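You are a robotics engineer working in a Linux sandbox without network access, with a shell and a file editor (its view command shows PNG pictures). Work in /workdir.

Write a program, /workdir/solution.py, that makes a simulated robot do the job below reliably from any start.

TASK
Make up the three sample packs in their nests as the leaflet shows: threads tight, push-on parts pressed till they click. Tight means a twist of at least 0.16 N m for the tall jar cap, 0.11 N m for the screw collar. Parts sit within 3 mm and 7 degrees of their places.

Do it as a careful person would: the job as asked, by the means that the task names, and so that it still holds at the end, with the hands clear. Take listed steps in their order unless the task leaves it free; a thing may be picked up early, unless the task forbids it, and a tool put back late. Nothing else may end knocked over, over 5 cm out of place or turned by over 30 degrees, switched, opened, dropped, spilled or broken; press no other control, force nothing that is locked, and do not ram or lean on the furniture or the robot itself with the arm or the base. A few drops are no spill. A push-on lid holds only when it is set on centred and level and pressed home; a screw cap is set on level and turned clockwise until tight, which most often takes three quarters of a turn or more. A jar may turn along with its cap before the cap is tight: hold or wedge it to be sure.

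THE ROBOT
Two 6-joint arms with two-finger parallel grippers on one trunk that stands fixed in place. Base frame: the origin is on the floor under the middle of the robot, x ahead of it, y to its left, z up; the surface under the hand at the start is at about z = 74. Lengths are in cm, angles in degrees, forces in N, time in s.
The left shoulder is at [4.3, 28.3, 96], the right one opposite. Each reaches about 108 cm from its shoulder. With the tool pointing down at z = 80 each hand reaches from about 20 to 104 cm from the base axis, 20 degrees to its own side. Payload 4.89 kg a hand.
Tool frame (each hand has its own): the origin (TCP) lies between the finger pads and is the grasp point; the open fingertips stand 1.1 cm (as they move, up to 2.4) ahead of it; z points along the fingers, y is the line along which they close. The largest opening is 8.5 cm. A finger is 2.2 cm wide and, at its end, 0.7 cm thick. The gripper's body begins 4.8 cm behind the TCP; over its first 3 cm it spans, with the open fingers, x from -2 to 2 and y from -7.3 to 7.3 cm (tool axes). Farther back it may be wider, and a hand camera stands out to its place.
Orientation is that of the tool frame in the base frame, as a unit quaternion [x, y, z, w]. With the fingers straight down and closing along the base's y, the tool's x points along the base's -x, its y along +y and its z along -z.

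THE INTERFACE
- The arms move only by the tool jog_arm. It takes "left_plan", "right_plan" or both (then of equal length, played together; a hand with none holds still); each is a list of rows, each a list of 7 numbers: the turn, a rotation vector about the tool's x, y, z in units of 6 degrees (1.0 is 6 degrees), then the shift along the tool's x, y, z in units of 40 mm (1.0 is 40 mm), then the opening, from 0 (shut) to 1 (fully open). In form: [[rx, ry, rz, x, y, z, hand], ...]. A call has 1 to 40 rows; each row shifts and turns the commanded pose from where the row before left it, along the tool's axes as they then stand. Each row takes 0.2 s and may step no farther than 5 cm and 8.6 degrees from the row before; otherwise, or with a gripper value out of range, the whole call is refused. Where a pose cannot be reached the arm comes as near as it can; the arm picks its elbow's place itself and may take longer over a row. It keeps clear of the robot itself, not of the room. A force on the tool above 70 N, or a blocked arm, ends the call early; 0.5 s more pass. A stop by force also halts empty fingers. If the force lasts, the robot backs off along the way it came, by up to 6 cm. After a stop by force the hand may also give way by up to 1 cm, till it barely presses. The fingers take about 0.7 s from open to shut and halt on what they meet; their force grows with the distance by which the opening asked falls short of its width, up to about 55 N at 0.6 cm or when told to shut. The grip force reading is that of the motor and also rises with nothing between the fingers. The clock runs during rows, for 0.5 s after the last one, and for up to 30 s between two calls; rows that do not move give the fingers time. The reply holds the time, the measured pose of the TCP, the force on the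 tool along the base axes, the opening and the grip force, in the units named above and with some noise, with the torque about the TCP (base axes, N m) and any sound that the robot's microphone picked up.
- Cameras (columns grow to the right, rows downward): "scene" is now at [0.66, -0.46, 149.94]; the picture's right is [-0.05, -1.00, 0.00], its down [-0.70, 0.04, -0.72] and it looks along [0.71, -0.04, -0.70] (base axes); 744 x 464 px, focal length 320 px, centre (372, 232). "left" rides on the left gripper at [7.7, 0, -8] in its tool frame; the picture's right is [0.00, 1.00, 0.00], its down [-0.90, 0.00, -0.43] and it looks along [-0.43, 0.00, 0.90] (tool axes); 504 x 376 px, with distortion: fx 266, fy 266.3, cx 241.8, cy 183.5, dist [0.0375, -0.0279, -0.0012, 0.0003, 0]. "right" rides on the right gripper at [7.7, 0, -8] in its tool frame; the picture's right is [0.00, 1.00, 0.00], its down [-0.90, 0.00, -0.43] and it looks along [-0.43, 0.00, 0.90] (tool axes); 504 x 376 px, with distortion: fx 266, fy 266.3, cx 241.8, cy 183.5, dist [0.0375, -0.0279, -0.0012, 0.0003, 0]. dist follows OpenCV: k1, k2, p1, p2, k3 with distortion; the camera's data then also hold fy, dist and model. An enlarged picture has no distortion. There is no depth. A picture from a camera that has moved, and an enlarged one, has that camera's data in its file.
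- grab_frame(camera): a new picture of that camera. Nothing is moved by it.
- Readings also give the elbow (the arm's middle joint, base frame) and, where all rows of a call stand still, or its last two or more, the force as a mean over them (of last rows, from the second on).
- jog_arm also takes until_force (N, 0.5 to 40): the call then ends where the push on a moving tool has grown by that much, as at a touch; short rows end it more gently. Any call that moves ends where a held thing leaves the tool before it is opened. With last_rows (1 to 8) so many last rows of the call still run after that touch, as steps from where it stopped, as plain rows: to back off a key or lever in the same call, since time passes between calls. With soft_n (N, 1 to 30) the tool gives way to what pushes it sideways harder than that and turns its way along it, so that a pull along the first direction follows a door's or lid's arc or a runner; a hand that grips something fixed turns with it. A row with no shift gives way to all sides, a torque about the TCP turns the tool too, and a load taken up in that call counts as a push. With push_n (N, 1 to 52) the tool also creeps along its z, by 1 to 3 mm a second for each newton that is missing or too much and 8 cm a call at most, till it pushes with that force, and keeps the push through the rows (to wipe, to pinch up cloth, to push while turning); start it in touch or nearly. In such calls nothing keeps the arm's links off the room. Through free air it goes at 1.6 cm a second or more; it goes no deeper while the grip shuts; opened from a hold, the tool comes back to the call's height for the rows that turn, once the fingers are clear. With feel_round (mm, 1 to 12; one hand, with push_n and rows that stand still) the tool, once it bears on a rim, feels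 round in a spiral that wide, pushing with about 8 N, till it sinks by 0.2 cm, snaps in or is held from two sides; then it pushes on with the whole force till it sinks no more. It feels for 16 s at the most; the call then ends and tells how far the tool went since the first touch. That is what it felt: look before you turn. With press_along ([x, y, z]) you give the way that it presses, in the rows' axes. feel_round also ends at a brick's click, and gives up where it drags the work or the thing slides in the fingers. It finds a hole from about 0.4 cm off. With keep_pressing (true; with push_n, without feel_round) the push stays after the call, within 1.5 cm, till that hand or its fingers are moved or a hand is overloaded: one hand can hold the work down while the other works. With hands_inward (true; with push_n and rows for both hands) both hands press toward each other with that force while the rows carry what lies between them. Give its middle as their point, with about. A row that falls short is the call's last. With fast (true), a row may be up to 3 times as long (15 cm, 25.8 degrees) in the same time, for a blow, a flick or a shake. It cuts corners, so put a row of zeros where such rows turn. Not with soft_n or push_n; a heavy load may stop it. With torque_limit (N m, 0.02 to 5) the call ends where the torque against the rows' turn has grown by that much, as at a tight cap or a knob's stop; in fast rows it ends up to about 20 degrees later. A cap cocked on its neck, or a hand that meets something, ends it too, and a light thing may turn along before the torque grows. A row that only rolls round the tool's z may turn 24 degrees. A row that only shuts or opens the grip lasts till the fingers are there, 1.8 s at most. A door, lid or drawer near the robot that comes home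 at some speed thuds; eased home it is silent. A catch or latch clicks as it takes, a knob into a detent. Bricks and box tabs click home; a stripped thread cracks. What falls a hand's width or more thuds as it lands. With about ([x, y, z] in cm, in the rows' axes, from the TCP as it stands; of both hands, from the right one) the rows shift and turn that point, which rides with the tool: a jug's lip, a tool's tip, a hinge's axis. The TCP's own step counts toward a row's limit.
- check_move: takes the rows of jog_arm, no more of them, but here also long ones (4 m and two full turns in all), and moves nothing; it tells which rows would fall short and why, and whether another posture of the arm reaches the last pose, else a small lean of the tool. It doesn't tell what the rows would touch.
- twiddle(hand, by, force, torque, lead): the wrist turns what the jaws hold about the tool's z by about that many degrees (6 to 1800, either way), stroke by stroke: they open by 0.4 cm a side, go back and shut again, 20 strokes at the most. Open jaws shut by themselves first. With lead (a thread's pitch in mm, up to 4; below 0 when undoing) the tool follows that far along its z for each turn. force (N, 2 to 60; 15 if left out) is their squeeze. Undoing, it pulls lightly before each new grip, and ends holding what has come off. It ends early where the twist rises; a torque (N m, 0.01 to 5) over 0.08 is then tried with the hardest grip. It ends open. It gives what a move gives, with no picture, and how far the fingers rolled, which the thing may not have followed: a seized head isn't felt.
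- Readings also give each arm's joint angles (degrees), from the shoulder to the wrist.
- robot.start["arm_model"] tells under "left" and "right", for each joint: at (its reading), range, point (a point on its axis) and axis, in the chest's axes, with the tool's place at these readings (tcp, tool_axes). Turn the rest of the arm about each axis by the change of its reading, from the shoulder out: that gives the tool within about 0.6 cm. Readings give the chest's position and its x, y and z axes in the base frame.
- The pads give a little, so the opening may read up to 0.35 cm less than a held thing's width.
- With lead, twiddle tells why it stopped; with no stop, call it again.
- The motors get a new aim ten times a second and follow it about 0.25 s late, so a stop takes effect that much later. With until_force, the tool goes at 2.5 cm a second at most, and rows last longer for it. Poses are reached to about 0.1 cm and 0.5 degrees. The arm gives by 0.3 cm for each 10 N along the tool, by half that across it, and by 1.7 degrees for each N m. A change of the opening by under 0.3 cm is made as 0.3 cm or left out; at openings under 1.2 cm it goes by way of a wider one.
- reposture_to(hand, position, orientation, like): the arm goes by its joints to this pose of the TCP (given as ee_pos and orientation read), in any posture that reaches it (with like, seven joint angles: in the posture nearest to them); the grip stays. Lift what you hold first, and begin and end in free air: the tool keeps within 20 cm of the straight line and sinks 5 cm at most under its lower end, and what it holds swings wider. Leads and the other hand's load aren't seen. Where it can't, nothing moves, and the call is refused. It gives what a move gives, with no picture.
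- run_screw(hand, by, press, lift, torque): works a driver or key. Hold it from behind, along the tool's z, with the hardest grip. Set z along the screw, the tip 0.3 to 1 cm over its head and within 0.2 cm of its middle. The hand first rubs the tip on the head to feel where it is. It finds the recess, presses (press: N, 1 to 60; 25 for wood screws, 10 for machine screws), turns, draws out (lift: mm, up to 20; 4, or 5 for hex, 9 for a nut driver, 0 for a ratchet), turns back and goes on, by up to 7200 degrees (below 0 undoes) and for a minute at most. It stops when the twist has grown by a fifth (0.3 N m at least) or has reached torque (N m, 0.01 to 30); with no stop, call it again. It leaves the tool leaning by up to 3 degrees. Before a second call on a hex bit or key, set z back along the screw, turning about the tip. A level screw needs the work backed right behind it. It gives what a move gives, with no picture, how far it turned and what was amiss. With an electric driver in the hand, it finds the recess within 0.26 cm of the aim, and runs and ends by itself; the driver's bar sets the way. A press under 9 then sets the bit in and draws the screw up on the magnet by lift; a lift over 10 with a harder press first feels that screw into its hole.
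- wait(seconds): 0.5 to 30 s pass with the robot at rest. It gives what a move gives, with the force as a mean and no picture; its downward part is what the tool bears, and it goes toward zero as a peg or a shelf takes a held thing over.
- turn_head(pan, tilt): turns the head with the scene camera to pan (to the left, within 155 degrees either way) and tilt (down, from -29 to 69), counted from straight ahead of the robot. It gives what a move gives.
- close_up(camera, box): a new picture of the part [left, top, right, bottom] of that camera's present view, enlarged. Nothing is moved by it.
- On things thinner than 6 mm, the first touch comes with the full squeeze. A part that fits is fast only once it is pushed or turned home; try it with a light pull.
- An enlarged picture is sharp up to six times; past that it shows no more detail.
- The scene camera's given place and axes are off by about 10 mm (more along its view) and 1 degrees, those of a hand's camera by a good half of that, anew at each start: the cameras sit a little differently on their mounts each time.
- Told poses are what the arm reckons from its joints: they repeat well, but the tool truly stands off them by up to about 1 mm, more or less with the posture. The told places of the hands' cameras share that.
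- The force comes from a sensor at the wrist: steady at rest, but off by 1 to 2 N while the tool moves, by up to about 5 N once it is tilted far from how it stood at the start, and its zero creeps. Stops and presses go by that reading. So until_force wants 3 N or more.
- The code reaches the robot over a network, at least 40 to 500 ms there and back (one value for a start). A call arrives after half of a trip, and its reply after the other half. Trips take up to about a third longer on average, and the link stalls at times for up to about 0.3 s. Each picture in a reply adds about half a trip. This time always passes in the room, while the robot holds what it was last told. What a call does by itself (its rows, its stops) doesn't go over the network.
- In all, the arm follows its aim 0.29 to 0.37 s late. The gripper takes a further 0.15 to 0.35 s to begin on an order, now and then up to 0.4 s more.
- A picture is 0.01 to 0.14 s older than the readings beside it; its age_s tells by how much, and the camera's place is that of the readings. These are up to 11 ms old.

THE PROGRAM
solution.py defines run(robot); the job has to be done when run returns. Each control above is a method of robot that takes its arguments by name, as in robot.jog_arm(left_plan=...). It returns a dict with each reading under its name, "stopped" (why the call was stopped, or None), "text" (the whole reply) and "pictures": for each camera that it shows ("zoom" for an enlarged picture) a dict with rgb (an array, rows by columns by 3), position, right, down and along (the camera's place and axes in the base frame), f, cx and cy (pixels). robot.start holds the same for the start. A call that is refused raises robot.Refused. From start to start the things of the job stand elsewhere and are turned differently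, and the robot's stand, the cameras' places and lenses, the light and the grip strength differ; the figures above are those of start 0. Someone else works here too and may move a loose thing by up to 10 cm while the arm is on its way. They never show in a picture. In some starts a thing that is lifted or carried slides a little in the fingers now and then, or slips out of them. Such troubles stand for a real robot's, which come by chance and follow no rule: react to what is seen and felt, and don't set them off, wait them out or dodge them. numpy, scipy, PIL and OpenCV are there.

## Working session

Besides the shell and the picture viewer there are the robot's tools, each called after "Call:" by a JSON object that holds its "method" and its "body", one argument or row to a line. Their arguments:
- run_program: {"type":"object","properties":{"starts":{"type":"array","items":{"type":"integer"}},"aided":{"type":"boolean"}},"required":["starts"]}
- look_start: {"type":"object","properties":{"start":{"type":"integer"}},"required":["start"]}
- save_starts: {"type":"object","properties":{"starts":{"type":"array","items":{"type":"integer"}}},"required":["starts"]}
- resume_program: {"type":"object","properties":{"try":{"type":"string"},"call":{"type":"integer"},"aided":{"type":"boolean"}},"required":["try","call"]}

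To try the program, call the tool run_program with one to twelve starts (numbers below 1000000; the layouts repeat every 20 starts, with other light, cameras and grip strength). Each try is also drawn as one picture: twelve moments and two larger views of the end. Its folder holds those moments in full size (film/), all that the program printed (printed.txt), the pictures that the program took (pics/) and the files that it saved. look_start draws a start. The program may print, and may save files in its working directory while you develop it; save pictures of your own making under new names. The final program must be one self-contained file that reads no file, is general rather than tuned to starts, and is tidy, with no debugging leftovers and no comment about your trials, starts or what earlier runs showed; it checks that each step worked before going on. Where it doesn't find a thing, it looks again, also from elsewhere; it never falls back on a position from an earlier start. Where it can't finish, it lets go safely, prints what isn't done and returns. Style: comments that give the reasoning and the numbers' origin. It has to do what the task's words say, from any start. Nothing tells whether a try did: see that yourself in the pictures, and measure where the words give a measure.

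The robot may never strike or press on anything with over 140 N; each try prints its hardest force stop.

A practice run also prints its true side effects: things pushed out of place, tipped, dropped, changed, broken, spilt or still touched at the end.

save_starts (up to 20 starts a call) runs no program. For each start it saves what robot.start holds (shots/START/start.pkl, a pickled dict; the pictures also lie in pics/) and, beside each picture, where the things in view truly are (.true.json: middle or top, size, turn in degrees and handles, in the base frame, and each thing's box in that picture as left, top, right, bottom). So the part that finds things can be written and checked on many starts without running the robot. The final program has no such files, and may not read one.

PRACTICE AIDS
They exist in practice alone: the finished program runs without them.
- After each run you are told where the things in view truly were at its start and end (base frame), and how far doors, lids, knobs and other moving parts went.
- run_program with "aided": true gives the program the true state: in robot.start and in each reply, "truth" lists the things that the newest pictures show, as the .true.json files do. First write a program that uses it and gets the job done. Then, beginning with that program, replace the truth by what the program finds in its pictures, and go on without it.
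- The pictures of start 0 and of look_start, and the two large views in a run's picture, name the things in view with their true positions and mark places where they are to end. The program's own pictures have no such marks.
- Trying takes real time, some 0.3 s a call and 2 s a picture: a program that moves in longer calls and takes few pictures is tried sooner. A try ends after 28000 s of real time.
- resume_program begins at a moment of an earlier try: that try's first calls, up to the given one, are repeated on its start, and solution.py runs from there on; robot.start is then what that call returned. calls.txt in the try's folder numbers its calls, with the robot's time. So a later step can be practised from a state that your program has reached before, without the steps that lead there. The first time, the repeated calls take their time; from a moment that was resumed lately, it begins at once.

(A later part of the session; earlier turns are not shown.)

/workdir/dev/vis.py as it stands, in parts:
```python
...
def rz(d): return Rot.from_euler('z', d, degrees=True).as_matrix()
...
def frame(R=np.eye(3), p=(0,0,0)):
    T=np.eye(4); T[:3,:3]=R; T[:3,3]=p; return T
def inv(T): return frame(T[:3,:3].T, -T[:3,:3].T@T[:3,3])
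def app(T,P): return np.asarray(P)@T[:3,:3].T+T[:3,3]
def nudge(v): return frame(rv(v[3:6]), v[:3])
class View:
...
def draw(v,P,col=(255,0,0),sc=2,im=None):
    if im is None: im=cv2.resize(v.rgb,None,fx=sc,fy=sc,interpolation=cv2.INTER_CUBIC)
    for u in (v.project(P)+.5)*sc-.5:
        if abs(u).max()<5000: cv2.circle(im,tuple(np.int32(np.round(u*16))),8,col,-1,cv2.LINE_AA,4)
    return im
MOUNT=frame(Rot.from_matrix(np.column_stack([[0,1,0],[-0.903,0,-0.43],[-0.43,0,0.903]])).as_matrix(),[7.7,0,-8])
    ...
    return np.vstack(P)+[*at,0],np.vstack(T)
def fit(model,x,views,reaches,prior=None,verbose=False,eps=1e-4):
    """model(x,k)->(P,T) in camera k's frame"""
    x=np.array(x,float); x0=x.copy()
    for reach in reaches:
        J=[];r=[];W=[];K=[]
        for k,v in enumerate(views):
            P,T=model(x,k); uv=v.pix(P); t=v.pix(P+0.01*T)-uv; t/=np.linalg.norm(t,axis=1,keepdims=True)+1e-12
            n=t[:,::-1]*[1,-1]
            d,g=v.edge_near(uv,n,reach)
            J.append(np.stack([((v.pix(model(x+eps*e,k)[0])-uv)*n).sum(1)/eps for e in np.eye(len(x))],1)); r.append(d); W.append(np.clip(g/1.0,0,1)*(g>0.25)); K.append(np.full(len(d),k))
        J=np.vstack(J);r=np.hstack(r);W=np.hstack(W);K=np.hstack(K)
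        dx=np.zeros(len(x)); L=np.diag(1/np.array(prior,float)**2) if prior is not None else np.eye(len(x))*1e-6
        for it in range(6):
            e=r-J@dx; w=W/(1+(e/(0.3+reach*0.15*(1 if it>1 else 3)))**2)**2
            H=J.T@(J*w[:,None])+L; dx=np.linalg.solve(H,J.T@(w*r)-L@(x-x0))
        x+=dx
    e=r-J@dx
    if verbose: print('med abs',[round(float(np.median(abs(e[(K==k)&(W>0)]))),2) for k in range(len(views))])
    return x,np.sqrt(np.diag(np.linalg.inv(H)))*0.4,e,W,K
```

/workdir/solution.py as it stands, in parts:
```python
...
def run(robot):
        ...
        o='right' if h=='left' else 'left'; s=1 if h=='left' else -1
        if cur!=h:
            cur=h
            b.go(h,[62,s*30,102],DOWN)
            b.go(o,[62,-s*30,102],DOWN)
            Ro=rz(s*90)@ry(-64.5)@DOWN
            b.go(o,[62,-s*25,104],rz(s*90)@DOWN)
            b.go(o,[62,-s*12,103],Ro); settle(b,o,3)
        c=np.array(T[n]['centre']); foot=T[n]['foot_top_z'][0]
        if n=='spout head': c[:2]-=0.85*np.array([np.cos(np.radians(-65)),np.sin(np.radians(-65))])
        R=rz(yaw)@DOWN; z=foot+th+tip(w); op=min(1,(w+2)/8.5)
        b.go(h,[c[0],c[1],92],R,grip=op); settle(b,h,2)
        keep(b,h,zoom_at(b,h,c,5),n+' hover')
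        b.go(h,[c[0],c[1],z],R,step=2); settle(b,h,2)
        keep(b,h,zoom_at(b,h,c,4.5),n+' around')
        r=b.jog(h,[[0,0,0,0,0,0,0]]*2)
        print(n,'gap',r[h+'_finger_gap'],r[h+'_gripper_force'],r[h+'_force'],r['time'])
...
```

```bash
cd /workdir/runs/006_start0; grep -v '^zoom' printed.txt | sed -e 's/stopped in row \([0-9]*\) .*got/STOP\1/' -e 's/err \[[^]]*\] \[[^]]*\]//' | awk '/ gap [0-9.]+ [0-9.]+ \[/{print;next} /^go/{printf "  %s|", $0; next} {print}' | sed -e 's/go \(left\|right\) //g' -e 's/None t//g' -e 's/F \[[^]]*\]//g' -e 's/  */ /g' | cut -c1-900 | head -60; grep STOP -c printed.txt; grep 'stopped' printed.txt | cut -c1-110; cat > /tmp/a.py <<'EOF'
import pickle,cv2,numpy as np
S=pickle.load(open('shots.pkl','rb'))
for tag in ('side','below','held'):
    ims=[]
    for s in S:
        if s['tag'].endswith(tag):
            im=s['pic']['rgb'][::-1,::-1,::-1].copy(); im=cv2.resize(im,None,fx=.75,fy=.75,interpolation=cv2.INTER_AREA); cv2.putText(im,s['tag'],(3,14),0,.5,(0,255,255)); ims.append(im)
    ims+=[ims[0]*0]*(16-len(ims))
    cv2.imwrite(f'/tmp/{tag}.png',np.vstack([np.hstack(ims[i*4:i*4+4]) for i in range(4)]))
EOF
python3 /tmp/a.py
```

```text
 [ 62 30 102] gap 8.53 0.0 1.3 []| [ 62 -30 102] gap 8.53 0.1 2.4 []| [ 62 -25 104] gap 8.53 0.0 5.8 []| [ 62 -12 103] gap 8.53 0.1 8.3 []| [65.2 -4.5 92. ] gap 7.24 0.0 12.4 []| [65.2 -4.5 78.58] gap 7.24 0.0 15.8 []|square jar gap 5.19 54.1 [-0.1, -0.2, 0.4] 19.4
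 [65.2 -4.5 98. ] gap 5.19 53.8 22.1 []| [ 62. 0. 102.28] gap 5.19 53.9 26.2 []|square jar gap 5.19 [-0.4, -0.2, -1.1]
 [ 62. 1.61 101.61] gap 5.19 53.6 29.7 []| [ 62. 5. 102.28] gap 5.19 53.6 33.5 []| [65.2 -4.5 98. ] gap 5.19 53.7 36.6 []| [65.2 -4.5 79.58] gap 5.19 53.6 40.7 []| [65.2 -4.5 78.28] gap 5.19 54.5 STOP7 t 43.0 []| [65.2 -4.5 95. ] gap 7.24 0.1 46.3 []| [73.9 32.5 92. ] gap 6.44 0.0 49.9 []| [73.9 32.5 80.11] gap 6.44 0.1 54.0 []|refill pod gap 4.35 54.0 [0.0, -0.1, 0.6] 57.6
 [73.9 32.5 98. ] gap 4.35 54.3 60.1 []| [ 62. 0. 103.91] gap 4.35 54.3 63.2 []|refill pod gap 4.35 [0.4, 0.3, -0.7]
 [ 62. 2.77 102.77] gap 4.35 53.9 66.7 []| [ 62. 5. 103.91] gap 4.35 54.4 70.5 []| [73.9 32.5 98. ] gap 4.35 53.7 72.8 []| [73.9 32.5 81.11] gap 4.35 53.6 76.4 []| [73.9 32.5 79.81] gap 4.35 53.5 STOP7 t 78.6 []| [73.9 32.5 95. ] gap 6.4 0.0 81.8 []| [97.5 39.3 92. ] gap 3.4 0.1 84.0 []| [97.5 39.3 77.55] gap 3.4 0.0 87.6 []|sealing disc gap 1.4 55.2 [-0.2, -0.3, 0.2] 90.3
 [97.5 39.3 98. ] gap 1.4 54.5 92.3 []| [ 62. 0. 102.55] gap 1.36 54.9 95.9 []|sealing disc gap 1.36 [0.0, 0.7, -0.1]
 [ 62. 1.8 101.8] gap 1.36 54.1 99.4 []| [ 62. 5. 102.55] gap 1.36 54.7 103.3 []| [97.5 39.3 98. ] gap 0.0 41.2 stopped in row 6 (left hand): the held thing left the tool; the commanded pose is now the measured one t 105.1 []| [97.5 39.3 78.55] gap 0.0 41.9 110.8 []| [97.5 39.3 77.25] gap 0.0 41.3 113.0 []| [97.5 39.3 95. ] gap 3.4 0.1 116.2 []| [60.9 15.8 92. ] gap 7.52 0.0 119.3 []| [60.9 15.8 77.02] gap 7.52 0.0 122.9 []|tall jar cap gap 5.47 54.3 [-0.4, 0.1, 0.6] 126.9
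 [60.9 15.8 98. ] gap 5.47 54.3 129.8 []| [ 62. 0. 101.52] gap 5.47 54.1 132.9 []|tall jar cap gap 5.47 [-0.2, 0.2, -0.1]
 [ 62. 1.07 101.07] gap 5.47 53.9 136.4 []| [ 62. 5. 101.52] gap 5.47 54.8 140.2 []| [60.9 15.8 98. ] gap 5.47 54.3 142.1 []| [60.9 15.8 78.02] gap 5.47 53.9 146.1 []| [60.9 15.8 76.72] gap 5.47 54.4 STOP7 t 148.3 []| [60.9 15.8 95. ] gap 7.56 0.0 151.5 []| [90.5 40.4 92. ] gap 4.28 0.0 154.3 []| [90.5 40.4 77.03] gap 4.28 0.2 157.8 []|airless actuator gap 2.2 54.5 [-0.2, 0.0, 0.6] 160.8
 [90.5 40.4 98. ] gap 2.2 54.9 163.7 []| [ 62. 0. 102.23] gap 2.2 54.9 167.0 []|airless actuator gap 2.2 [0.3, 0.5, 0.0]
 [ 62. 1.57 101.57] gap 2.2 54.9 170.5 []| [ 62. 5. 102.23] gap 2.2 54.8 174.3 []| [90.5 40.4 98. ] gap 2.2 54.4 177.5 []| [90.5 40.4 78.03] gap 2.2 54.4 181.4 []| [90.5 40.4 76.73] gap 2.2 54.8 STOP7 t 183.8 []| [90.5 40.4 95. ] gap 4.24 0.1 187.0 []| [85.5 32. 92. ] gap 5.56 0.0 188.5 []| [85.5 32. 77.53] gap 5.56 0.2 192.0 []|blue overcap gap 3.44 54.9 [0.1, -0.1, 0.8] 195.0
 [85.5 32. 98. ] gap 3.44 55.0 197.9 []| [ 62. 0. 102.03] gap 3.44 54.5 201.0 []|blue overcap gap 3.44 [1.0, 0.3, 0.0]
 [ 62. 1.43 101.43] gap 3.44 54.8 204.5 []| [ 62. 5. 102.03] gap 3.44 54.9 208.3 []| [85.5 32. 98. ] gap 3.44 54.3 211.0 []| [85.5 32. 78.53] gap 3.44 54.2 214.9 []| [85.5 32. 77.23] gap 3.44 55.2 STOP7 t 217.0 []| [85.5 32. 95. ] gap 5.52 0.0 220.2 []| [ 62 -30 102] gap 8.53 0.0 223.7 []| [ 62 30 102] gap 5.52 0.0 225.9 []| [ 62 25 104] gap 5.52 0.1 229.0 []| [ 62 12 103] gap 5.52 0.2 231.5 []| [ 94.3 -22.4 92. ] gap 5.84 0.3 235.6 []| [ 94.3 -22.4 80.79] gap 5.84 0.0 238.9 []|square bottle gap 3.79 54.9 [-0.3, -0.1, 0.3] 241.9
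 [ 94.3 -22.4 98. ] gap 0.0 24.5 stopped in row 7 (right hand): the held thing left the tool; the commanded pose is now the measured one t 243.9 []| [ 62. 0. 102.79] gap 0.0 44.1 246.9 []|square bottle gap 0.0 [-0.9, 0.0, 0.4]
 [ 62. -1.97 101.97] gap 0.0 44.0 250.5 []| [ 62. -5. 102.79] gap 0.0 43.8 254.4 []| [ 94.3 -22.4 98. ] gap 0.0 44.0 257.1 []| [ 94.3 -22.4 81.79] gap 0.0 44.2 260.7 []| [ 94.3 -22.4 80.49] gap 0.0 44.4 262.8 []| [ 94.3 -22.4 95. ] gap 5.75 0.0 266.3 []| [ 82.9 -17.7 92. ] gap 3.28 0.1 267.9 []| [ 82.9 -17.7 84.05] gap 3.28 0.1 270.7 []|dip tube pump gap 1.27 54.8 [-0.4, -0.2, 0.8] 273.9
 [ 82.9 -17.7 98. ] gap 1.27 55.2 276.0 []| [ 62. 0. 104.85] gap 1.27 54.7 279.1 []|dip tube pump gap 1.27 [-0.3, 0.2, -0.1]
 [ 62. -3.43 103.43] gap 1.27 55.2 282.7 []| [ 62. -5. 104.85] gap 1.27 54.3 286.5 []| [ 82.9 -17.7 98. ] gap 1.27 54.3 288.6 []| [ 82.9 -17.7 85.05] gap 1.27 54.4 291.9 []| [ 82.9 -17.7 83.75] gap 1.27 54.4 STOP7 t 294.1 []| [ 82.9 -17.7 95. ] gap 3.36 0.0 297.0 []| [ 79.3 -39.3 92. ] gap 5.45 0.1 299.1 []| [ 79.3 -39.3 81.84] gap 5.45 0.0 302.2 []|airless barrel gap 3.4 54.9 [-0.4, 0.1, 0.1] 305.2
 [ 79.3 -39.3 98. ] gap 3.4 54.6 307.7 []| [ 62. 0. 103.94] gap 3.4 54.8 310.9 []|airless barrel gap 3.4 [-0.2, 0.3, 0.0]
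 [ 62. -2.78 102.78] gap 3.4 54.2 314.4 []| [ 62. -5. 103.94] gap 3.4 55.5 318.4 []| [ 79.3 -39.3 98. ] gap 3.4 54.9 321.3 []| [ 79.3 -39.3 82.84] gap 3.4 55.1 324.7 []| [ 79.3 -39.3 81.54] gap 3.4 55.3 STOP7 t 326.9 []| [ 79.3 -39.3 95. ] gap 5.45 0.2 330.1 []| [ 69.5 -13.6 92. ] gap 4.63 0.0 332.3 []| [ 69.5 -13.6 77.2] gap 4.63 0.0 335.9 []|follower piston gap 2.65 54.9 [-0.4, 0.2, 0.2] 338.8
 [ 69.5 -13.6 98. ] gap 2.65 55.0 341.8 []| [ 62. 0. 102.4] gap 2.65 55.2 344.9 []|follower piston gap 2.65 [-0.4, 0.1, 0.0]
 [ 62. -1.7 101.7] gap 2.65 55.2 348.4 []| [ 62. -5. 102.4] gap 2.65 54.2 352.3 []| [ 69.5 -13.6 98. ] gap 2.65 54.8 354.3 []| [ 69.5 -13.6 78.2] gap 2.65 54.6 358.1 []| [ 69.5 -13.6 76.9] gap 2.65 54.5 STOP7 t 360.2 []| [ 69.5 -13.6 95. ] gap 4.63 0.1 363.5 []| [ 59.8 -22.8 92. ] gap 5.17 0.1 365.0 []| [ 59.8 -22.8 76.97] gap 5.17 0.0 368.8 []|screw collar gap 3.08 54.7 [-0.4, 0.4, 0.8] 371.7
 [ 59.8 -22.8 98. ] gap 3.08 54.4 374.8 []| [ 62. 0. 102.07] gap 3.08 55.4 377.9 []|screw collar gap 3.08 [-0.6, -0.2, 0.0]
 [ 62. -1.46 101.46] gap 3.08 54.7 381.5 []| [ 62. -5. 102.07] gap 3.08 54.9 385.2 []| [ 59.8 -22.8 98. ] gap 3.08 55.0 387.2 []| [ 59.8 -22.8 77.97] gap 3.08 54.8 391.2 []| [ 59.8 -22.8 76.67] gap 3.08 55.4 STOP7 t 393.3 []| [ 59.8 -22.8 95. ] gap 5.17 0.0 396.5 []| [ 85.74 -31.83 92. ] gap 3.96 0.1 399.1 []| [ 85.74 -31.83 77.04] gap 3.96 0.0 402.6 []|spout head gap 1.88 54.1 [-0.2, 0.7, 0.2] 405.6
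 [ 85.74 -31.83 98. ] gap 1.88 55.0 408.6 []| [ 62. 0. 102.04] gap 1.88 54.8 413.3 []|spout head gap 1.88 [-0.3, 0.4, 0.2]
 [ 62. -1.44 101.44] gap 1.88 54.5 416.8 []| [ 62. -5. 102.04] gap 1.88 54.6 420.6 []| [ 85.74 -31.83 98. ] gap 1.88 55.0 424.1 []| [ 85.74 -31.83 78.04] gap 1.88 55.4 428.1 []| [ 85.74 -31.83 76.74] gap 1.88 55.0 STOP7 t 430.4 []| [ 85.74 -31.83 95. ] gap 3.88 0.0 433.8 []| [ 72.5 -45.2 92. ] gap 4.89 0.0 436.3 []| [ 72.5 -45.2 78.39] gap 4.89 0.1 439.7 []|airless pump gap 2.8 55.2 [0.3, 0.3, 0.8] 442.7
 [ 72.5 -45.2 98. ] gap 2.8 54.7 445.4 []| [ 62. 0. 102.59] gap 2.8 54.9 448.6 []|airless pump gap 2.8 [-0.3, 0.2, 0.4]
 [ 62. -1.83 101.83] gap 2.76 55.5 452.2 []| [ 62. -5. 102.59] gap 2.76 54.2 455.9 []| [ 72.5 -45.2 98. ] gap 2.76 54.8 458.9 []| [ 72.5 -45.2 79.39] gap 2.76 55.3 462.7 []| [ 72.5 -45.2 78.09] gap 2.76 55.0 STOP6 t 464.4 []| [ 72.5 -45.2 95. ] gap 4.84 0.2 467.7 []|
0
go left [65.2  -4.5  78.28] err [0.05 0.07 0.3 ] [ 0.08 -0.21 -0.04] F [0.0, 0.5, 0.9] gap 5.19 54.5 stopped i
go left [73.9  32.5  79.81] err [ 0.1  -0.04  0.39] [ 0.   -0.11  0.11] F [-0.3, 0.5, 0.7] gap 4.35 53.5 stopp
go left [97.5 39.3 98. ] err [-20.53 -19.86   2.67] [ -0.46   0.35 -26.01] F [-1.0, -0.3, -0.2] gap 0.0 41.2 s
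go left [60.9  15.8  76.72] err [ 0.03 -0.05  0.33] [-0.11  0.    0.  ] F [0.0, -0.3, 0.8] gap 5.47 54.4 stopp
go left [90.5  40.4  76.73] err [ 0.03 -0.01  0.31] [-0.23  0.   -0.23] F [0.0, -0.1, 1.2] gap 2.2 54.8 stoppe
go left [85.5  32.   77.23] err [-0.07  0.01  0.28] [0.11 0.   0.  ] F [0.1, 0.3, 0.4] gap 3.44 55.2 stopped i
go right [ 94.3 -22.4  98. ] err [-0.1  -0.04 -6.73] [-0.32 -0.18  0.01] F [-0.7, 0.2, 0.0] gap 0.0 24.5 stopp
go right [ 82.9  -17.7   83.75] err [0.1  0.04 0.32] [0.   0.23 0.  ] F [-0.6, 0.3, 0.7] gap 1.27 54.4 stopped
go right [ 79.3  -39.3   81.54] err [-0.05 -0.02  0.35] [-0.23 -0.11  0.  ] F [-0.3, -0.1, 0.9] gap 3.4 55.3 s
go right [ 69.5 -13.6  76.9] err [0.01 0.04 0.36] [-0.11 -0.11  0.23] F [-0.4, 0.0, 1.8] gap 2.65 54.5 stopped
go right [ 59.8  -22.8   76.67] err [-0.05 -0.03  0.34] [ 0.    0.11 -0.23] F [-0.7, 0.2, 0.7] gap 3.08 55.4 s
go right [ 85.74 -31.83  76.74] err [-0.01  0.01  0.25] [0.06 0.1  0.  ] F [-0.2, 0.1, 0.4] gap 1.88 55.0 stop
go right [ 72.5  -45.2   78.09] err [ 0.06 -0.05  0.76] [-0.34  0.    0.11] F [-0.3, 0.1, 1.0] gap 2.76 55.0 s
```

View /tmp/side.png

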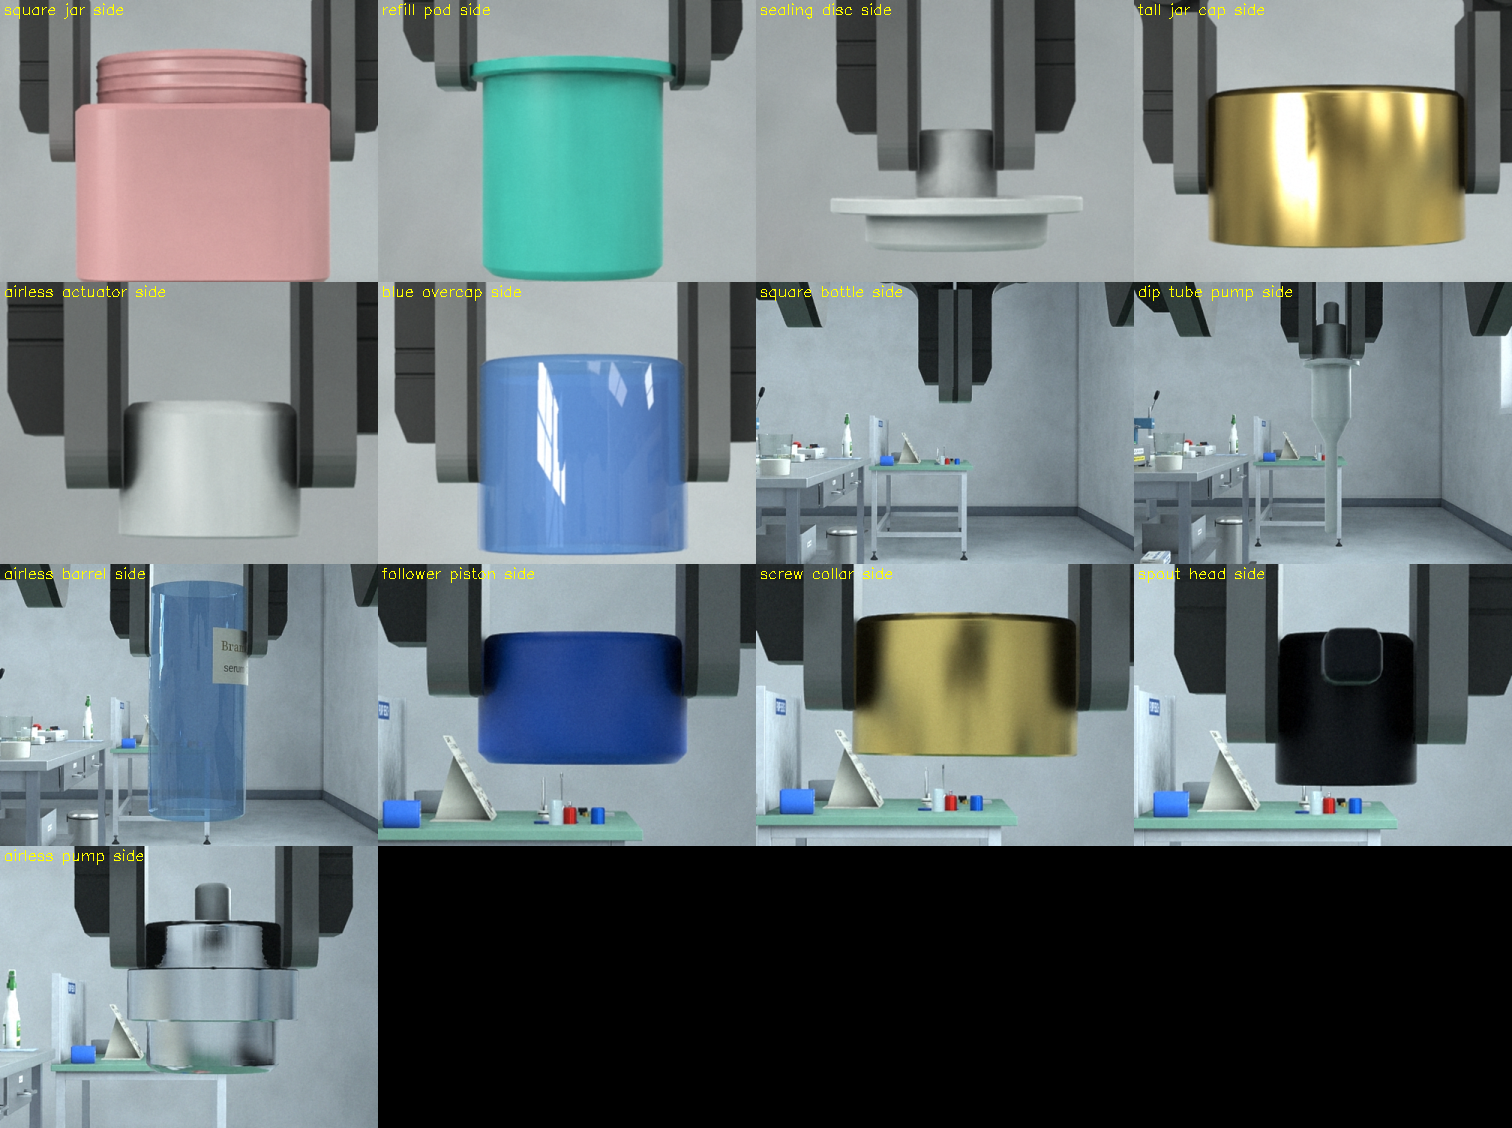

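View /tmp/below.png

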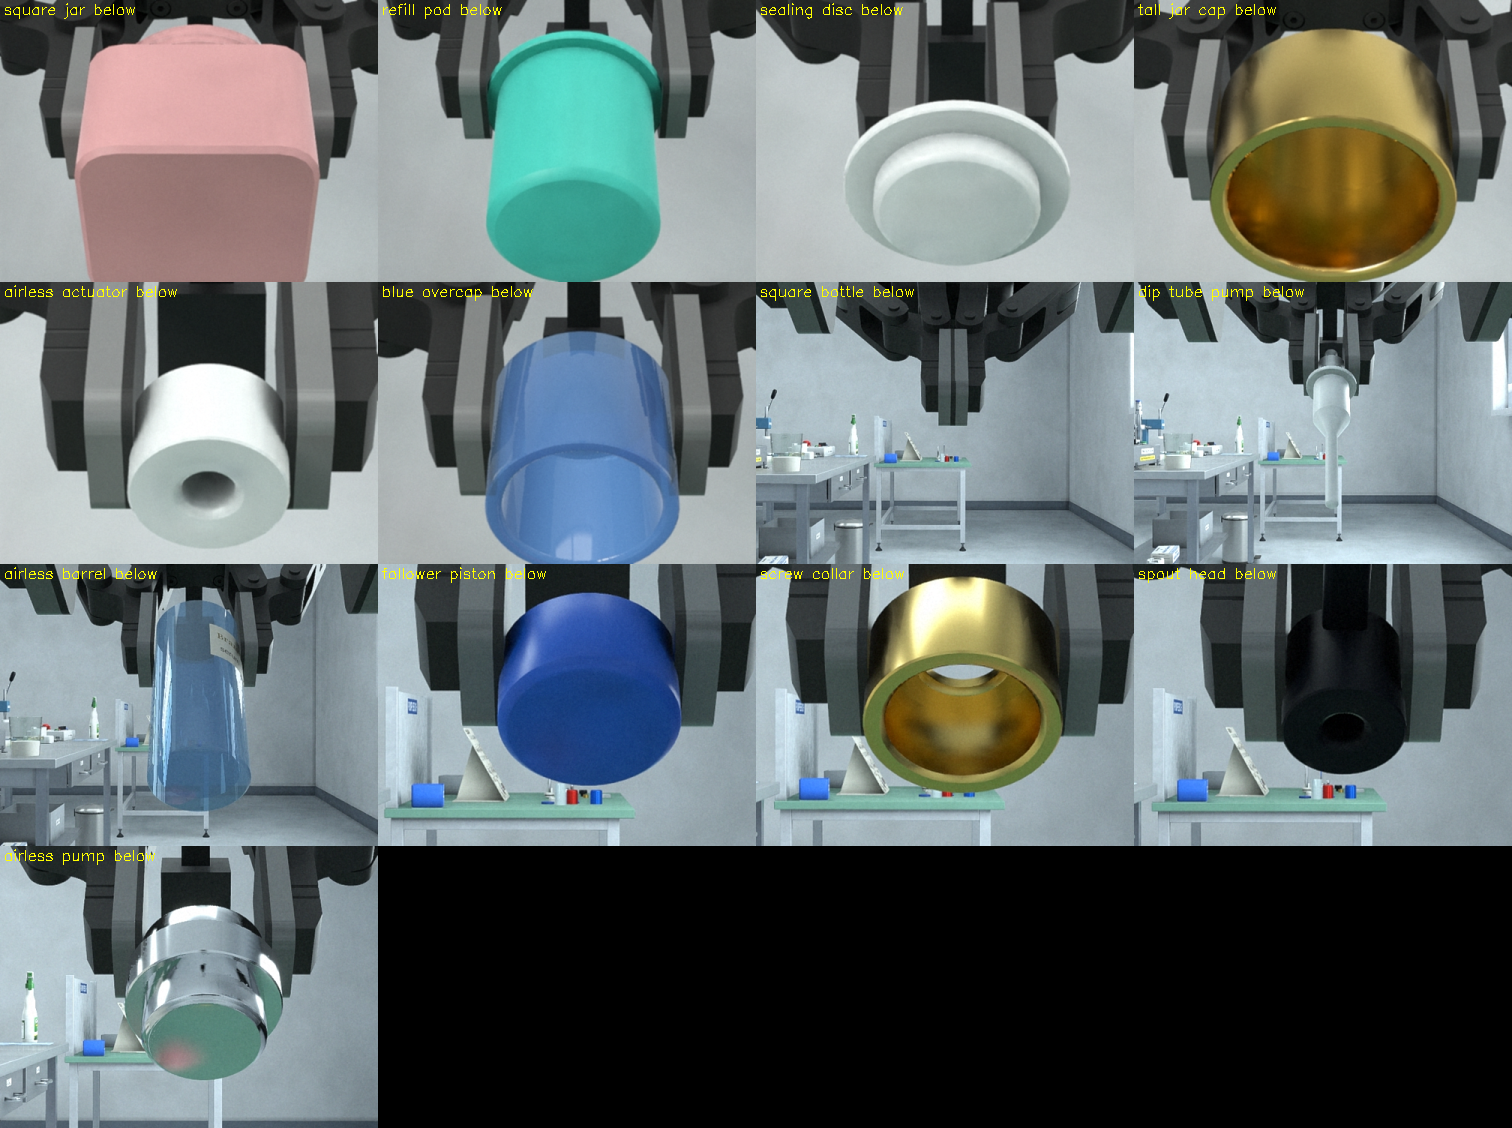

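View /tmp/held.png

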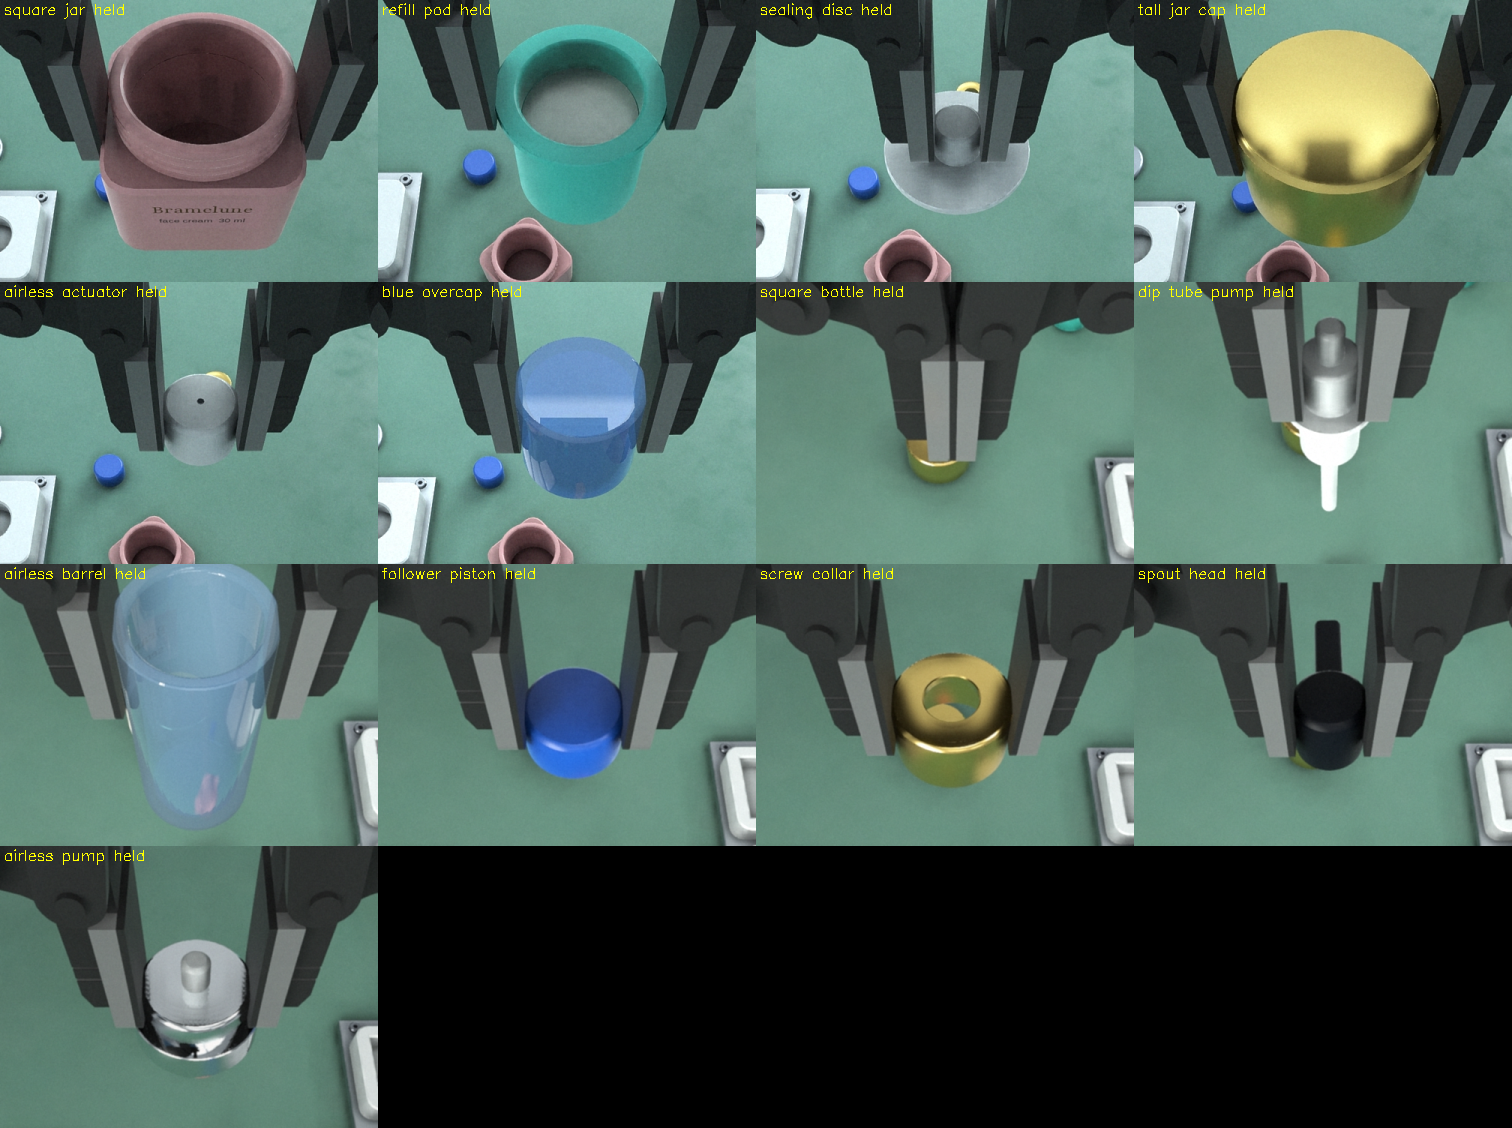

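```bash
cd /workdir; cat >> dev/vis.py <<'EOF'
class Piece:
    """profile: (r, z, fillet) counter-clockwise; corner: radius of a square's corners"""
    def __init__(s, profile, corner=None, place=np.eye(4)):
        pts=[];crease=[]
        n=len(profile)
        for i,q in enumerate(profile):
            p=np.array(q[:2],float); rad=q[2] if len(q)>2 else 0
            a=np.array(profile[i-1][:2])-p; b=np.array(profile[(i+1)%n][:2])-p
            a=a/np.linalg.norm(a); b=b/np.linalg.norm(b)
            if rad>0:
                for k,t in enumerate(np.radians([0,22.5,45,67.5,90])):
                    pts.append(p+rad*(a*(1-np.sin(t))+b*(1-np.cos(t)))); crease.append(k==2)
            elif rad<0:
                pts+= [p-rad*a,p-rad*b]; crease+=[False,False]
            else:
                pts.append(p); crease.append(p[0]>0 and a[0]*b[1]-a[1]*b[0]<-0.7)
        s.prof=np.array(pts+pts[:1]); s.crease=np.array(crease); s.place=place
        s.R=s.prof[:,0].max(); s.e=0 if corner is None else s.R-corner
        s.lo=s.prof[:,1].min(); s.hi=s.prof[:,1].max()
        if corner is None:
            a=np.radians(np.arange(49)*7.5); s.dir=np.stack([np.cos(a),np.sin(a)],1); s.base=0*s.dir
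        else:
            a=[];base=[]
            for q in range(4):
                R=rz(90*q)[:2,:2]
                for u in np.linspace(-1,1,8)[:-1]: a.append(90*q); base.append(R@[s.e,u*s.e])
                for u in np.arange(5)*18: a.append(90*q+u); base.append(R@[s.e,s.e])
            a=np.radians(a+a[:1]); s.dir=np.stack([np.cos(a),np.sin(a)],1); s.base=np.array(base+base[:1])
        r=s.prof[:,0][:,None,None]
        xy=np.where(r>s.e, s.base+(r-s.e)*s.dir, s.base*r/max(s.e,1e-9))
        s.V=np.concatenate([xy,np.broadcast_to(s.prof[:,1][:,None,None],xy.shape[:2]+(1,))],2)
        d=np.diff(s.prof,axis=0); d/=np.linalg.norm(d,axis=1,keepdims=True)+1e-12
        s.N=np.concatenate([d[:,1,None,None]*s.dir,np.broadcast_to(-d[:,0,None,None],(len(d),len(s.dir),1))],2)
        g=np.zeros((int((s.hi-s.lo)/.02)+5,int(s.R/.02)+5),np.uint8)
        poly=(s.prof-[0,s.lo])/.02+[0,2]
        cv2.fillPoly(g,[np.int32(np.round(poly))],1)
        s.grid=cv2.erode(g,np.ones((3,3)))>0
    def inside(s,P):
        P=app(inv(s.place),P); q=np.maximum(abs(P[...,:2])-s.e,0)
        i=np.clip(((P[...,2]-s.lo)/.02+2.5).astype(int),0,s.grid.shape[0]-1)
        j=np.clip(((np.hypot(q[...,0],q[...,1])+s.e)/.02+.5).astype(int),0,s.grid.shape[1]-1)
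        return s.grid[i,j]
    def edges(s,eye,creases=True):
        """indices: returns P,T,kind"""
        eye=app(inv(s.place),eye)
        F=((eye-s.V[:-1])*s.N).sum(2); front=F>0
        before=np.roll(front,1,0)
        real=(s.prof[:-1,0]>0)[:,None]
        turn=np.cross(np.roll(s.N[:,0],1,0),s.N[:,0])[:,1]<0
        rim=(front!=before)&real&turn[:,None]
        cre=front&before&s.crease[:,None]&creases
        i,j=np.nonzero((rim|cre)[:,:-1])
        sel=[('r',i,j)]; kind=[np.where(rim[i,j],0,1)]
        ii,jj=np.nonzero((front[:,:-1]!=front[:,1:])&(s.N[:,0,0]>0.3)[:,None]&real)
        I=[];Jj=[];U=[];Tt=[]
        for a,b in zip(ii,jj):
            L=np.linalg.norm(s.prof[a+1]-s.prof[a]); m=int(L/0.2)
            u=F[a,b]/(F[a,b]-F[a,b+1])
            for t in (np.arange(m)+.5)/max(m,1): I.append(a);Jj.append(b);U.append(u);Tt.append(t)
        idx=(i,j,np.array(I,int),np.array(Jj,int),np.array(U)[:,None],np.array(Tt)[:,None])
        return idx,np.r_[kind[0],np.zeros(len(I),int)]
    def at(s,idx):
        i,j,a,b,u,t=idx
        lo=s.V[a,b]*(1-u)+s.V[a,b+1]*u; hi=s.V[a+1,b]*(1-u)+s.V[a+1,b+1]*u
        P=np.vstack([s.V[i,j],lo*(1-t)+hi*t]); T=np.vstack([np.c_[-s.dir[j,1],s.dir[j,0],0*j],hi-lo])
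        return app(s.place,P),(T/np.linalg.norm(T,axis=1,keepdims=True))@s.place[:3,:3].T
def visible(pieces,P,eye):
    d=eye-P; d/=np.linalg.norm(d,axis=1,keepdims=True)
    Q=P[:,None]+d[:,None]*np.arange(0.15,9,0.1)[None,:,None]
    return ~np.any([p.inside(Q).any(1) for p in pieces],0)
EOF
cat > dev/shapefit.py <<'EOF'
import sys; sys.path.insert(0,'/workdir/dev')
from vis import *
np.set_printoptions(precision=3,suppress=True,linewidth=170)
FIX={'left':nudge([0.31,-0.13,-0.93,0.2,0.135,0.15]),'right':nudge([0.04,0.475,0.075,-0.245,0.665,0.0])}
S={s['tag']:s for s in pickle.load(open('/workdir/runs/006_start0/shots.pkl','rb'))}
import json
TR={t['name']:t for t in json.load(open('/workdir/shots/0/pics/000_scene.true.json'))['things']}
BAR=lambda z:frame(Rot.from_euler('x',90,degrees=True).as_matrix(),[0,0,z])
M={
'square jar':(dict(a=2.6,c=.7,h1=3.6,ch=.12,r=2.22,h=4.7,b=1.85,f=.12),lambda a,c,h1,ch,r,h,b,f:[Piece([(0,0),(a,0,-ch),(a,h1,-ch),(0,h1)],c),Piece([(b,h1-.1),(r,h1-.1),(r,h,f),(b,h,f)])]),
'refill pod':(dict(r=1.82,ch=.15,h1=4.15,R=2.18,h=4.4,b=1.55,f=.06),lambda r,ch,h1,R,h,b,f:[Piece([(0,0),(r,0,-ch),(r,h1),(R,h1),(R,h,f),(b,h,f),(b,3.3),(0,3.3)])]),
'sealing disc':(dict(r=1.53,ch=.12,h1=.62,R=2.15,h2=.86,k=.68,h=2.,f=.1),lambda r,ch,h1,R,h2,k,h,f:[Piece([(0,0),(r,0,-ch),(r,h1),(R,h1),(R,h2,.04),(k,h2),(k,h,f),(0,h)])]),
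'tall jar cap':(dict(b=2.33,R=2.75,h=3.1,f=.2,g=.05),lambda b,R,h,f,g:[Piece([(0,2.8),(b,2.8),(b,0,.08),(R,0,g),(R,h,f),(0,h)])]),
'airless actuator':(dict(R=1.1,h=1.6,f=.2,b=.35),lambda R,h,f,b:[Piece([(0,1),(b,1),(b,0,.08),(R,0,.03),(R,h,f),(0,h)])]),
'blue overcap':(dict(R=1.73,h=3.1,f=.15,b=1.42),lambda R,h,f,b:[Piece([(0,2.8),(b,2.8),(b,0,.05),(R,0,.03),(R,h,f),(0,h)])]),
'square bottle':(dict(a=1.9,c=.55,h1=6.6,ch=.12,r=1.12,h=8.,b=.8,f=.1),lambda a,c,h1,ch,r,h,b,f:[Piece([(0,0),(a,0,-ch),(a,h1,-ch),(0,h1)],c),Piece([(b,h1-.1),(r,h1-.1),(r,h,f),(b,h,f)])]),
'dip tube pump':(dict(t=.22,z1=3.6,z2=4.4,r=.75,z3=6.5,R=1.08,z4=6.7,k=.64,z5=8.1,s=.32,h=9.),lambda t,z1,z2,r,z3,R,z4,k,z5,s,h:[Piece([(0,0),(t,0,.08),(t,z1),(r,z2),(r,z3),(R,z3),(R,z4,.04),(k,z4),(k,z5,.1),(s,z5),(s,h,.12),(0,h)])]),
'airless barrel':(dict(R=1.7,h=7.8,b=1.37,f=.08,g=.1),lambda R,h,b,f,g:[Piece([(0,0),(R,0,g),(R,h,f),(b,h,f),(b,.3),(0,.3)])]),
'follower piston':(dict(R=1.32,h=1.6,f=.12,g=.12),lambda R,h,f,g:[Piece([(0,0),(R,0,-g),(R,h,f),(0,h)])]),
'screw collar':(dict(b=1.2,R=1.54,h=1.9,f=.15,k=.7),lambda b,R,h,f,k:[Piece([(k,1.6),(b,1.6),(b,0,.06),(R,0,.03),(R,h,f),(k,h,.03)])]),
'spout head':(dict(R=.94,h=2.,f=.15,w=.38,z=1.62,L=2.65),lambda R,h,f,w,z,L:[Piece([(0,1),(.33,1),(.33,0,.08),(R,0,.03),(R,h,f),(0,h)]),Piece([(0,.6),(w,.6),(w,L,.08),(0,L)],.12,BAR(z))]),
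'airless pump':(dict(r=1.33,ch=.13,z1=1.,R=1.7,z2=2.,k=1.38,z3=2.9,s=.35,h=3.7),lambda r,ch,z1,R,z2,k,z3,s,h:[Piece([(0,0),(r,0,-ch),(r,z1),(R,z1),(R,z2,.03),(k,z2),(k,z3,.1),(s,z3),(s,h,.12),(0,h)])]),
}
YAW={'square jar':43,'square bottle':22,'spout head':-65}
def shapefit(n):
    g0,make=M[n]; keys=list(g0); t=TR[n]; H=t['size'][2]
    c=np.array(t['centre']); c[2]=t['foot_top_z'][0]
    if n=='spout head': c[:2]-=0.85*np.array([np.cos(np.radians(-65)),np.sin(np.radians(-65))])
    W=frame(rz(t['yaw']),c); V=[];B=[]
    ar=S[n+' around']; inhand=inv(frame(ar['R'],ar['p']))@W
    tags=['hover','around']+([] if n=='square bottle' else ['held','side','below'])
    for tag in tags:
        s=S[n+' '+tag]; V.append(View(s['pic'],off=.5)); C=frame(s['R'],s['p'])@MOUNT@FIX[s['hand']]
        if tag in('hover','around'): B.append(inv(C)@W)
        elif tag=='held': B.append(inv(C)@frame(s['R'],s['p'])@inhand)
        else: B.append(inv(C)@frame(s['other'][1],s['other'][0])@inhand)
    ng=len(keys); cache={}
    def pieces(g):
        k=tuple(g)
        if k not in cache: cache[k]=make(*g)
        return cache[k]
    state={}
    def pose(x,k): return B[k]@frame(p=[0,0,H/2])@nudge(x[ng+6*k:ng+6*k+6])@frame(p=[0,0,-H/2])
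    def select(x):
        ps=pieces(x[:ng])
        for k in range(len(V)):
            eye=inv(pose(x,k))[:3,3]; idx=[p.edges(eye,creases=tags[k]!='side') for p in ps]
            P=np.vstack([p.at(i[0])[0] for p,i in zip(ps,idx)]); vis=visible(ps,P,eye)
            if n=='dip tube pump' and k<2: vis&=P[:,2]>6.45
            state[k]=([i[0] for i in idx],vis)
    def model(x,k):
        idx,vis=state[k]; o=[p.at(i) for p,i in zip(pieces(x[:ng]),idx)]
        T=pose(x,k); return app(T,np.vstack([a for a,b in o])[vis]),np.vstack([b for a,b in o])[vis]@T[:3,:3].T
    x0=np.r_[list(g0.values()),np.zeros(6*len(V))]; x=x0.copy()
    for reach,ps in ((25,1e-4),(15,1e-4),(10,1e-4),(6,.05),(5,.1),(4,.1),(3,.1),(3,.1),(2,.1)):
        select(x)
        pr=np.r_[[ps*(.3 if k in 'f g ch'.split() else 1) for k in keys],np.tile([.15,.15,.1,1,1,3],len(V))]
        x,sd,e,Wt,K=fit(model,x,V,[reach],prior=pr,centre=x0)
    print(n,{k:round(float(v),3) for k,v in zip(keys,x)},[round(float(np.median(abs(e[(K==k)&(Wt>0)]))),2) for k in range(len(V))])
    print('    ',' '.join(str(x[ng+6*k:ng+6*k+5].round(2)) for k in range(len(V))))
    ims=[]
    for k,v in enumerate(V):
        v.T=np.eye(4); ims.append(draw(v,model(x,k)[0],sc=1))
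    cv2.imwrite('/tmp/fit_%s.png'%n.replace(' ','_'),np.hstack(ims+[0*ims[0]]*(5-len(ims)))[::-1,::-1,::-1])
for n in (sys.argv[1:] or M): shapefit(n)
EOF
sed -i 's/def fit(model,x,views,reaches,prior=None,verbose=False,eps=1e-4):/def fit(model,x,views,reaches,prior=None,verbose=False,eps=1e-4,centre=None):/; s/x=np.array(x,float); x0=x.copy()/x=np.array(x,float); x0=x.copy() if centre is None else centre/' dev/vis.py; time python3 dev/shapefit.py
```

```text
square jar {'a': 2.603, 'c': 0.919, 'h1': 3.724, 'ch': 0.189, 'r': 2.297, 'h': 4.664, 'b': 1.934, 'f': 0.017} [0.26, 0.35, 0.4, 0.2, 0.26]
     [ 0.03  0.05 -0.07 -0.26 -0.12] [ 0.02  0.06 -0.01 -0.1  -0.15] [ 0.01  0.09 -0.05 -0.05  0.04] [ 0.05  0.15 -0.07 -0.68 -0.18] [ 0.01  0.15 -0.15 -0.35 -0.12]
refill pod {'r': 1.903, 'ch': 0.195, 'h1': 4.245, 'R': 2.195, 'h': 4.359, 'b': 1.582, 'f': 0.018} [0.18, 0.25, 0.29, 0.14, 0.25]
     [ 0.01  0.01  0.03  0.28 -0.41] [ 0.05  0.05 -0.03  0.48 -0.65] [ 0.05  0.05 -0.04  0.59 -0.9 ] [ 0.05  0.01 -0.01 -0.02 -0.18] [ 0.05  0.05 -0.04  0.18 -0.26]
sealing disc {'r': 1.582, 'ch': 0.113, 'h1': 0.626, 'R': 2.16, 'h2': 0.835, 'k': 0.67, 'h': 2.0, 'f': 0.124} [0.38, 0.39, 0.45, 0.25, 0.2]
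     [-0.05  0.03  0.03 -0.47  1.33] [-0.07  0.05 -0.02 -0.47  0.68] [-0.1  -0.01 -0.2   0.11 -0.65] [-0.13  0.04 -0.17 -0.29 -0.45] [-0.04 -0.04 -0.12  0.51  0.54]
tall jar cap {'b': 2.383, 'R': 2.747, 'h': 3.104, 'f': 0.216, 'g': 0.041} [0.49, 0.44, 0.43, 0.13, 0.28]
     [ 0.02  0.   -0.06 -1.01 -0.38] [ 0.05 -0.02 -0.05 -1.08 -0.68] [ 0.04 -0.04 -0.08 -0.89 -1.12] [ 0.06 -0.1   0.   -0.02  0.11] [ 0.1  -0.11 -0.11 -0.1  -0.37]
airless actuator {'R': 1.113, 'h': 1.577, 'f': 0.173, 'b': 0.343} [0.29, 0.39, 0.41, 0.13, 0.64]
     [-0.02 -0.09 -0.04 -0.35  0.54] [-0.04 -0.1  -0.05 -0.75  0.62] [-0.06 -0.02  0.03 -0.21  0.02] [-0.02 -0.13  0.04  0.13  0.08] [-0.01 -0.14 -0.02 -1.37  1.88]
blue overcap {'R': 1.749, 'h': 3.083, 'f': 0.161, 'b': 1.454} [0.23, 0.22, 0.33, 0.12, 0.4]
     [ 0.06  0.   -0.   -0.17  0.13] [ 0.01 -0.01 -0.02 -1.09 -0.  ] [-0.04 -0.12 -0.04  1.72  0.04] [-0.05 -0.19  0.12 -0.43  0.12] [-0.07 -0.03  0.05 -1.47 -0.01]
square bottle {'a': 1.89, 'c': 0.565, 'h1': 6.688, 'ch': 0.136, 'r': 1.19, 'h': 7.934, 'b': 0.807, 'f': 0.074} [0.31, 0.38]
     [ 0.06  0.01  0.   -0.02  0.26] [0.07 0.03 0.04 0.02 0.49]
dip tube pump {'t': 0.25, 'z1': 3.607, 'z2': 4.573, 'r': 0.786, 'z3': 6.613, 'R': 1.117, 'z4': 6.814, 'k': 0.676, 'z5': 8.165, 's': 0.334, 'h': 9.054} [0.39, 0.62, 0.2, 0.5, 0.69]
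     [-0.08 -0.02 -0.04  0.03  0.08] [-0.14 -0.16  0.06 -1.03  0.57] [-0.   -0.01 -0.02  0.26 -0.07] [ 0.17  0.27 -0.16  0.19  0.25] [-0.09 -0.09 -0.11 -0.72  1.58]
airless barrel {'R': 1.672, 'h': 7.896, 'b': 1.356, 'f': 0.012, 'g': 0.135} [0.51, 0.39, 0.46, 0.31, 0.7]
     [-0.09 -0.08  0.12 -2.21  2.53] [ 0.02  0.02  0.12 -0.62  0.47] [0.09 0.04 0.13 0.23 0.31] [ 0.23  0.14 -0.05  0.41 -0.46] [ 0.16 -0.    0.16 -0.35 -0.12]
follower piston {'R': 1.324, 'h': 1.601, 'f': 0.102, 'g': 0.205} [0.25, 0.43, 0.58, 0.1, 0.3]
     [-0.03  0.02  0.09 -0.37 -0.49] [ 0.04 -0.   -0.   -0.16 -0.56] [ 0.09  0.01 -0.07 -0.34 -0.49] [-0.04  0.01  0.01  0.08 -0.41] [-0.04  0.03  0.01 -0.14 -0.29]
screw collar {'b': 1.272, 'R': 1.532, 'h': 1.863, 'f': 0.135, 'k': 0.717} [0.39, 0.42, 0.34, 0.18, 0.41]
     [ 0.03  0.03 -0.12  0.97  1.59] [0.02 0.05 0.14 0.99 1.18] [-0.01  0.03  0.16  0.2   0.68] [-0.02  0.06  0.01 -0.01 -0.1 ] [ 0.07  0.01 -0.05  0.24  0.15]
spout head {'R': 0.948, 'h': 1.945, 'f': 0.1, 'w': 0.336, 'z': 1.625, 'L': 2.668} [0.45, 0.36, 0.41, 0.39, 0.44]
     [ 0.08  0.05  0.02 -1.08  0.17] [ 0.06 -0.   -0.05 -0.79 -0.19] [-0.1  -0.02 -0.07 -1.43  0.09] [-0.13 -0.17  0.01  1.06 -0.62] [-0.09  0.09  0.04 -1.12 -0.01]
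airless pump {'r': 1.309, 'ch': 0.129, 'z1': 1.029, 'R': 1.699, 'z2': 1.999, 'k': 1.381, 'z3': 2.884, 's': 0.358, 'h': 3.682} [0.54, 0.5, 0.47, 0.22, 0.28]
     [ 0.08 -0.03  0.02 -1.17 -0.78] [ 0.06 -0.01  0.11 -1.48  0.18] [-0.07 -0.04 -0.02 -0.03  0.25] [ 0.    0.01  0.04 -0.1  -0.03] [ 0.07  0.08  0.07 -0.19 -0.22]
real	0m5.674s
user	0m9.169s
sys	0m0.128s
```

```bash
cd /tmp; python3 -c "
import cv2,numpy as np
L=['square_jar','refill_pod','tall_jar_cap','airless_actuator','dip_tube_pump','airless_pump']
ims=[cv2.imread(f'fit_{n}.png')[:,504:504*4] for n in L]
cv2.imwrite('a.png',np.vstack(ims[:4]))"
```

```text
(no output)
```

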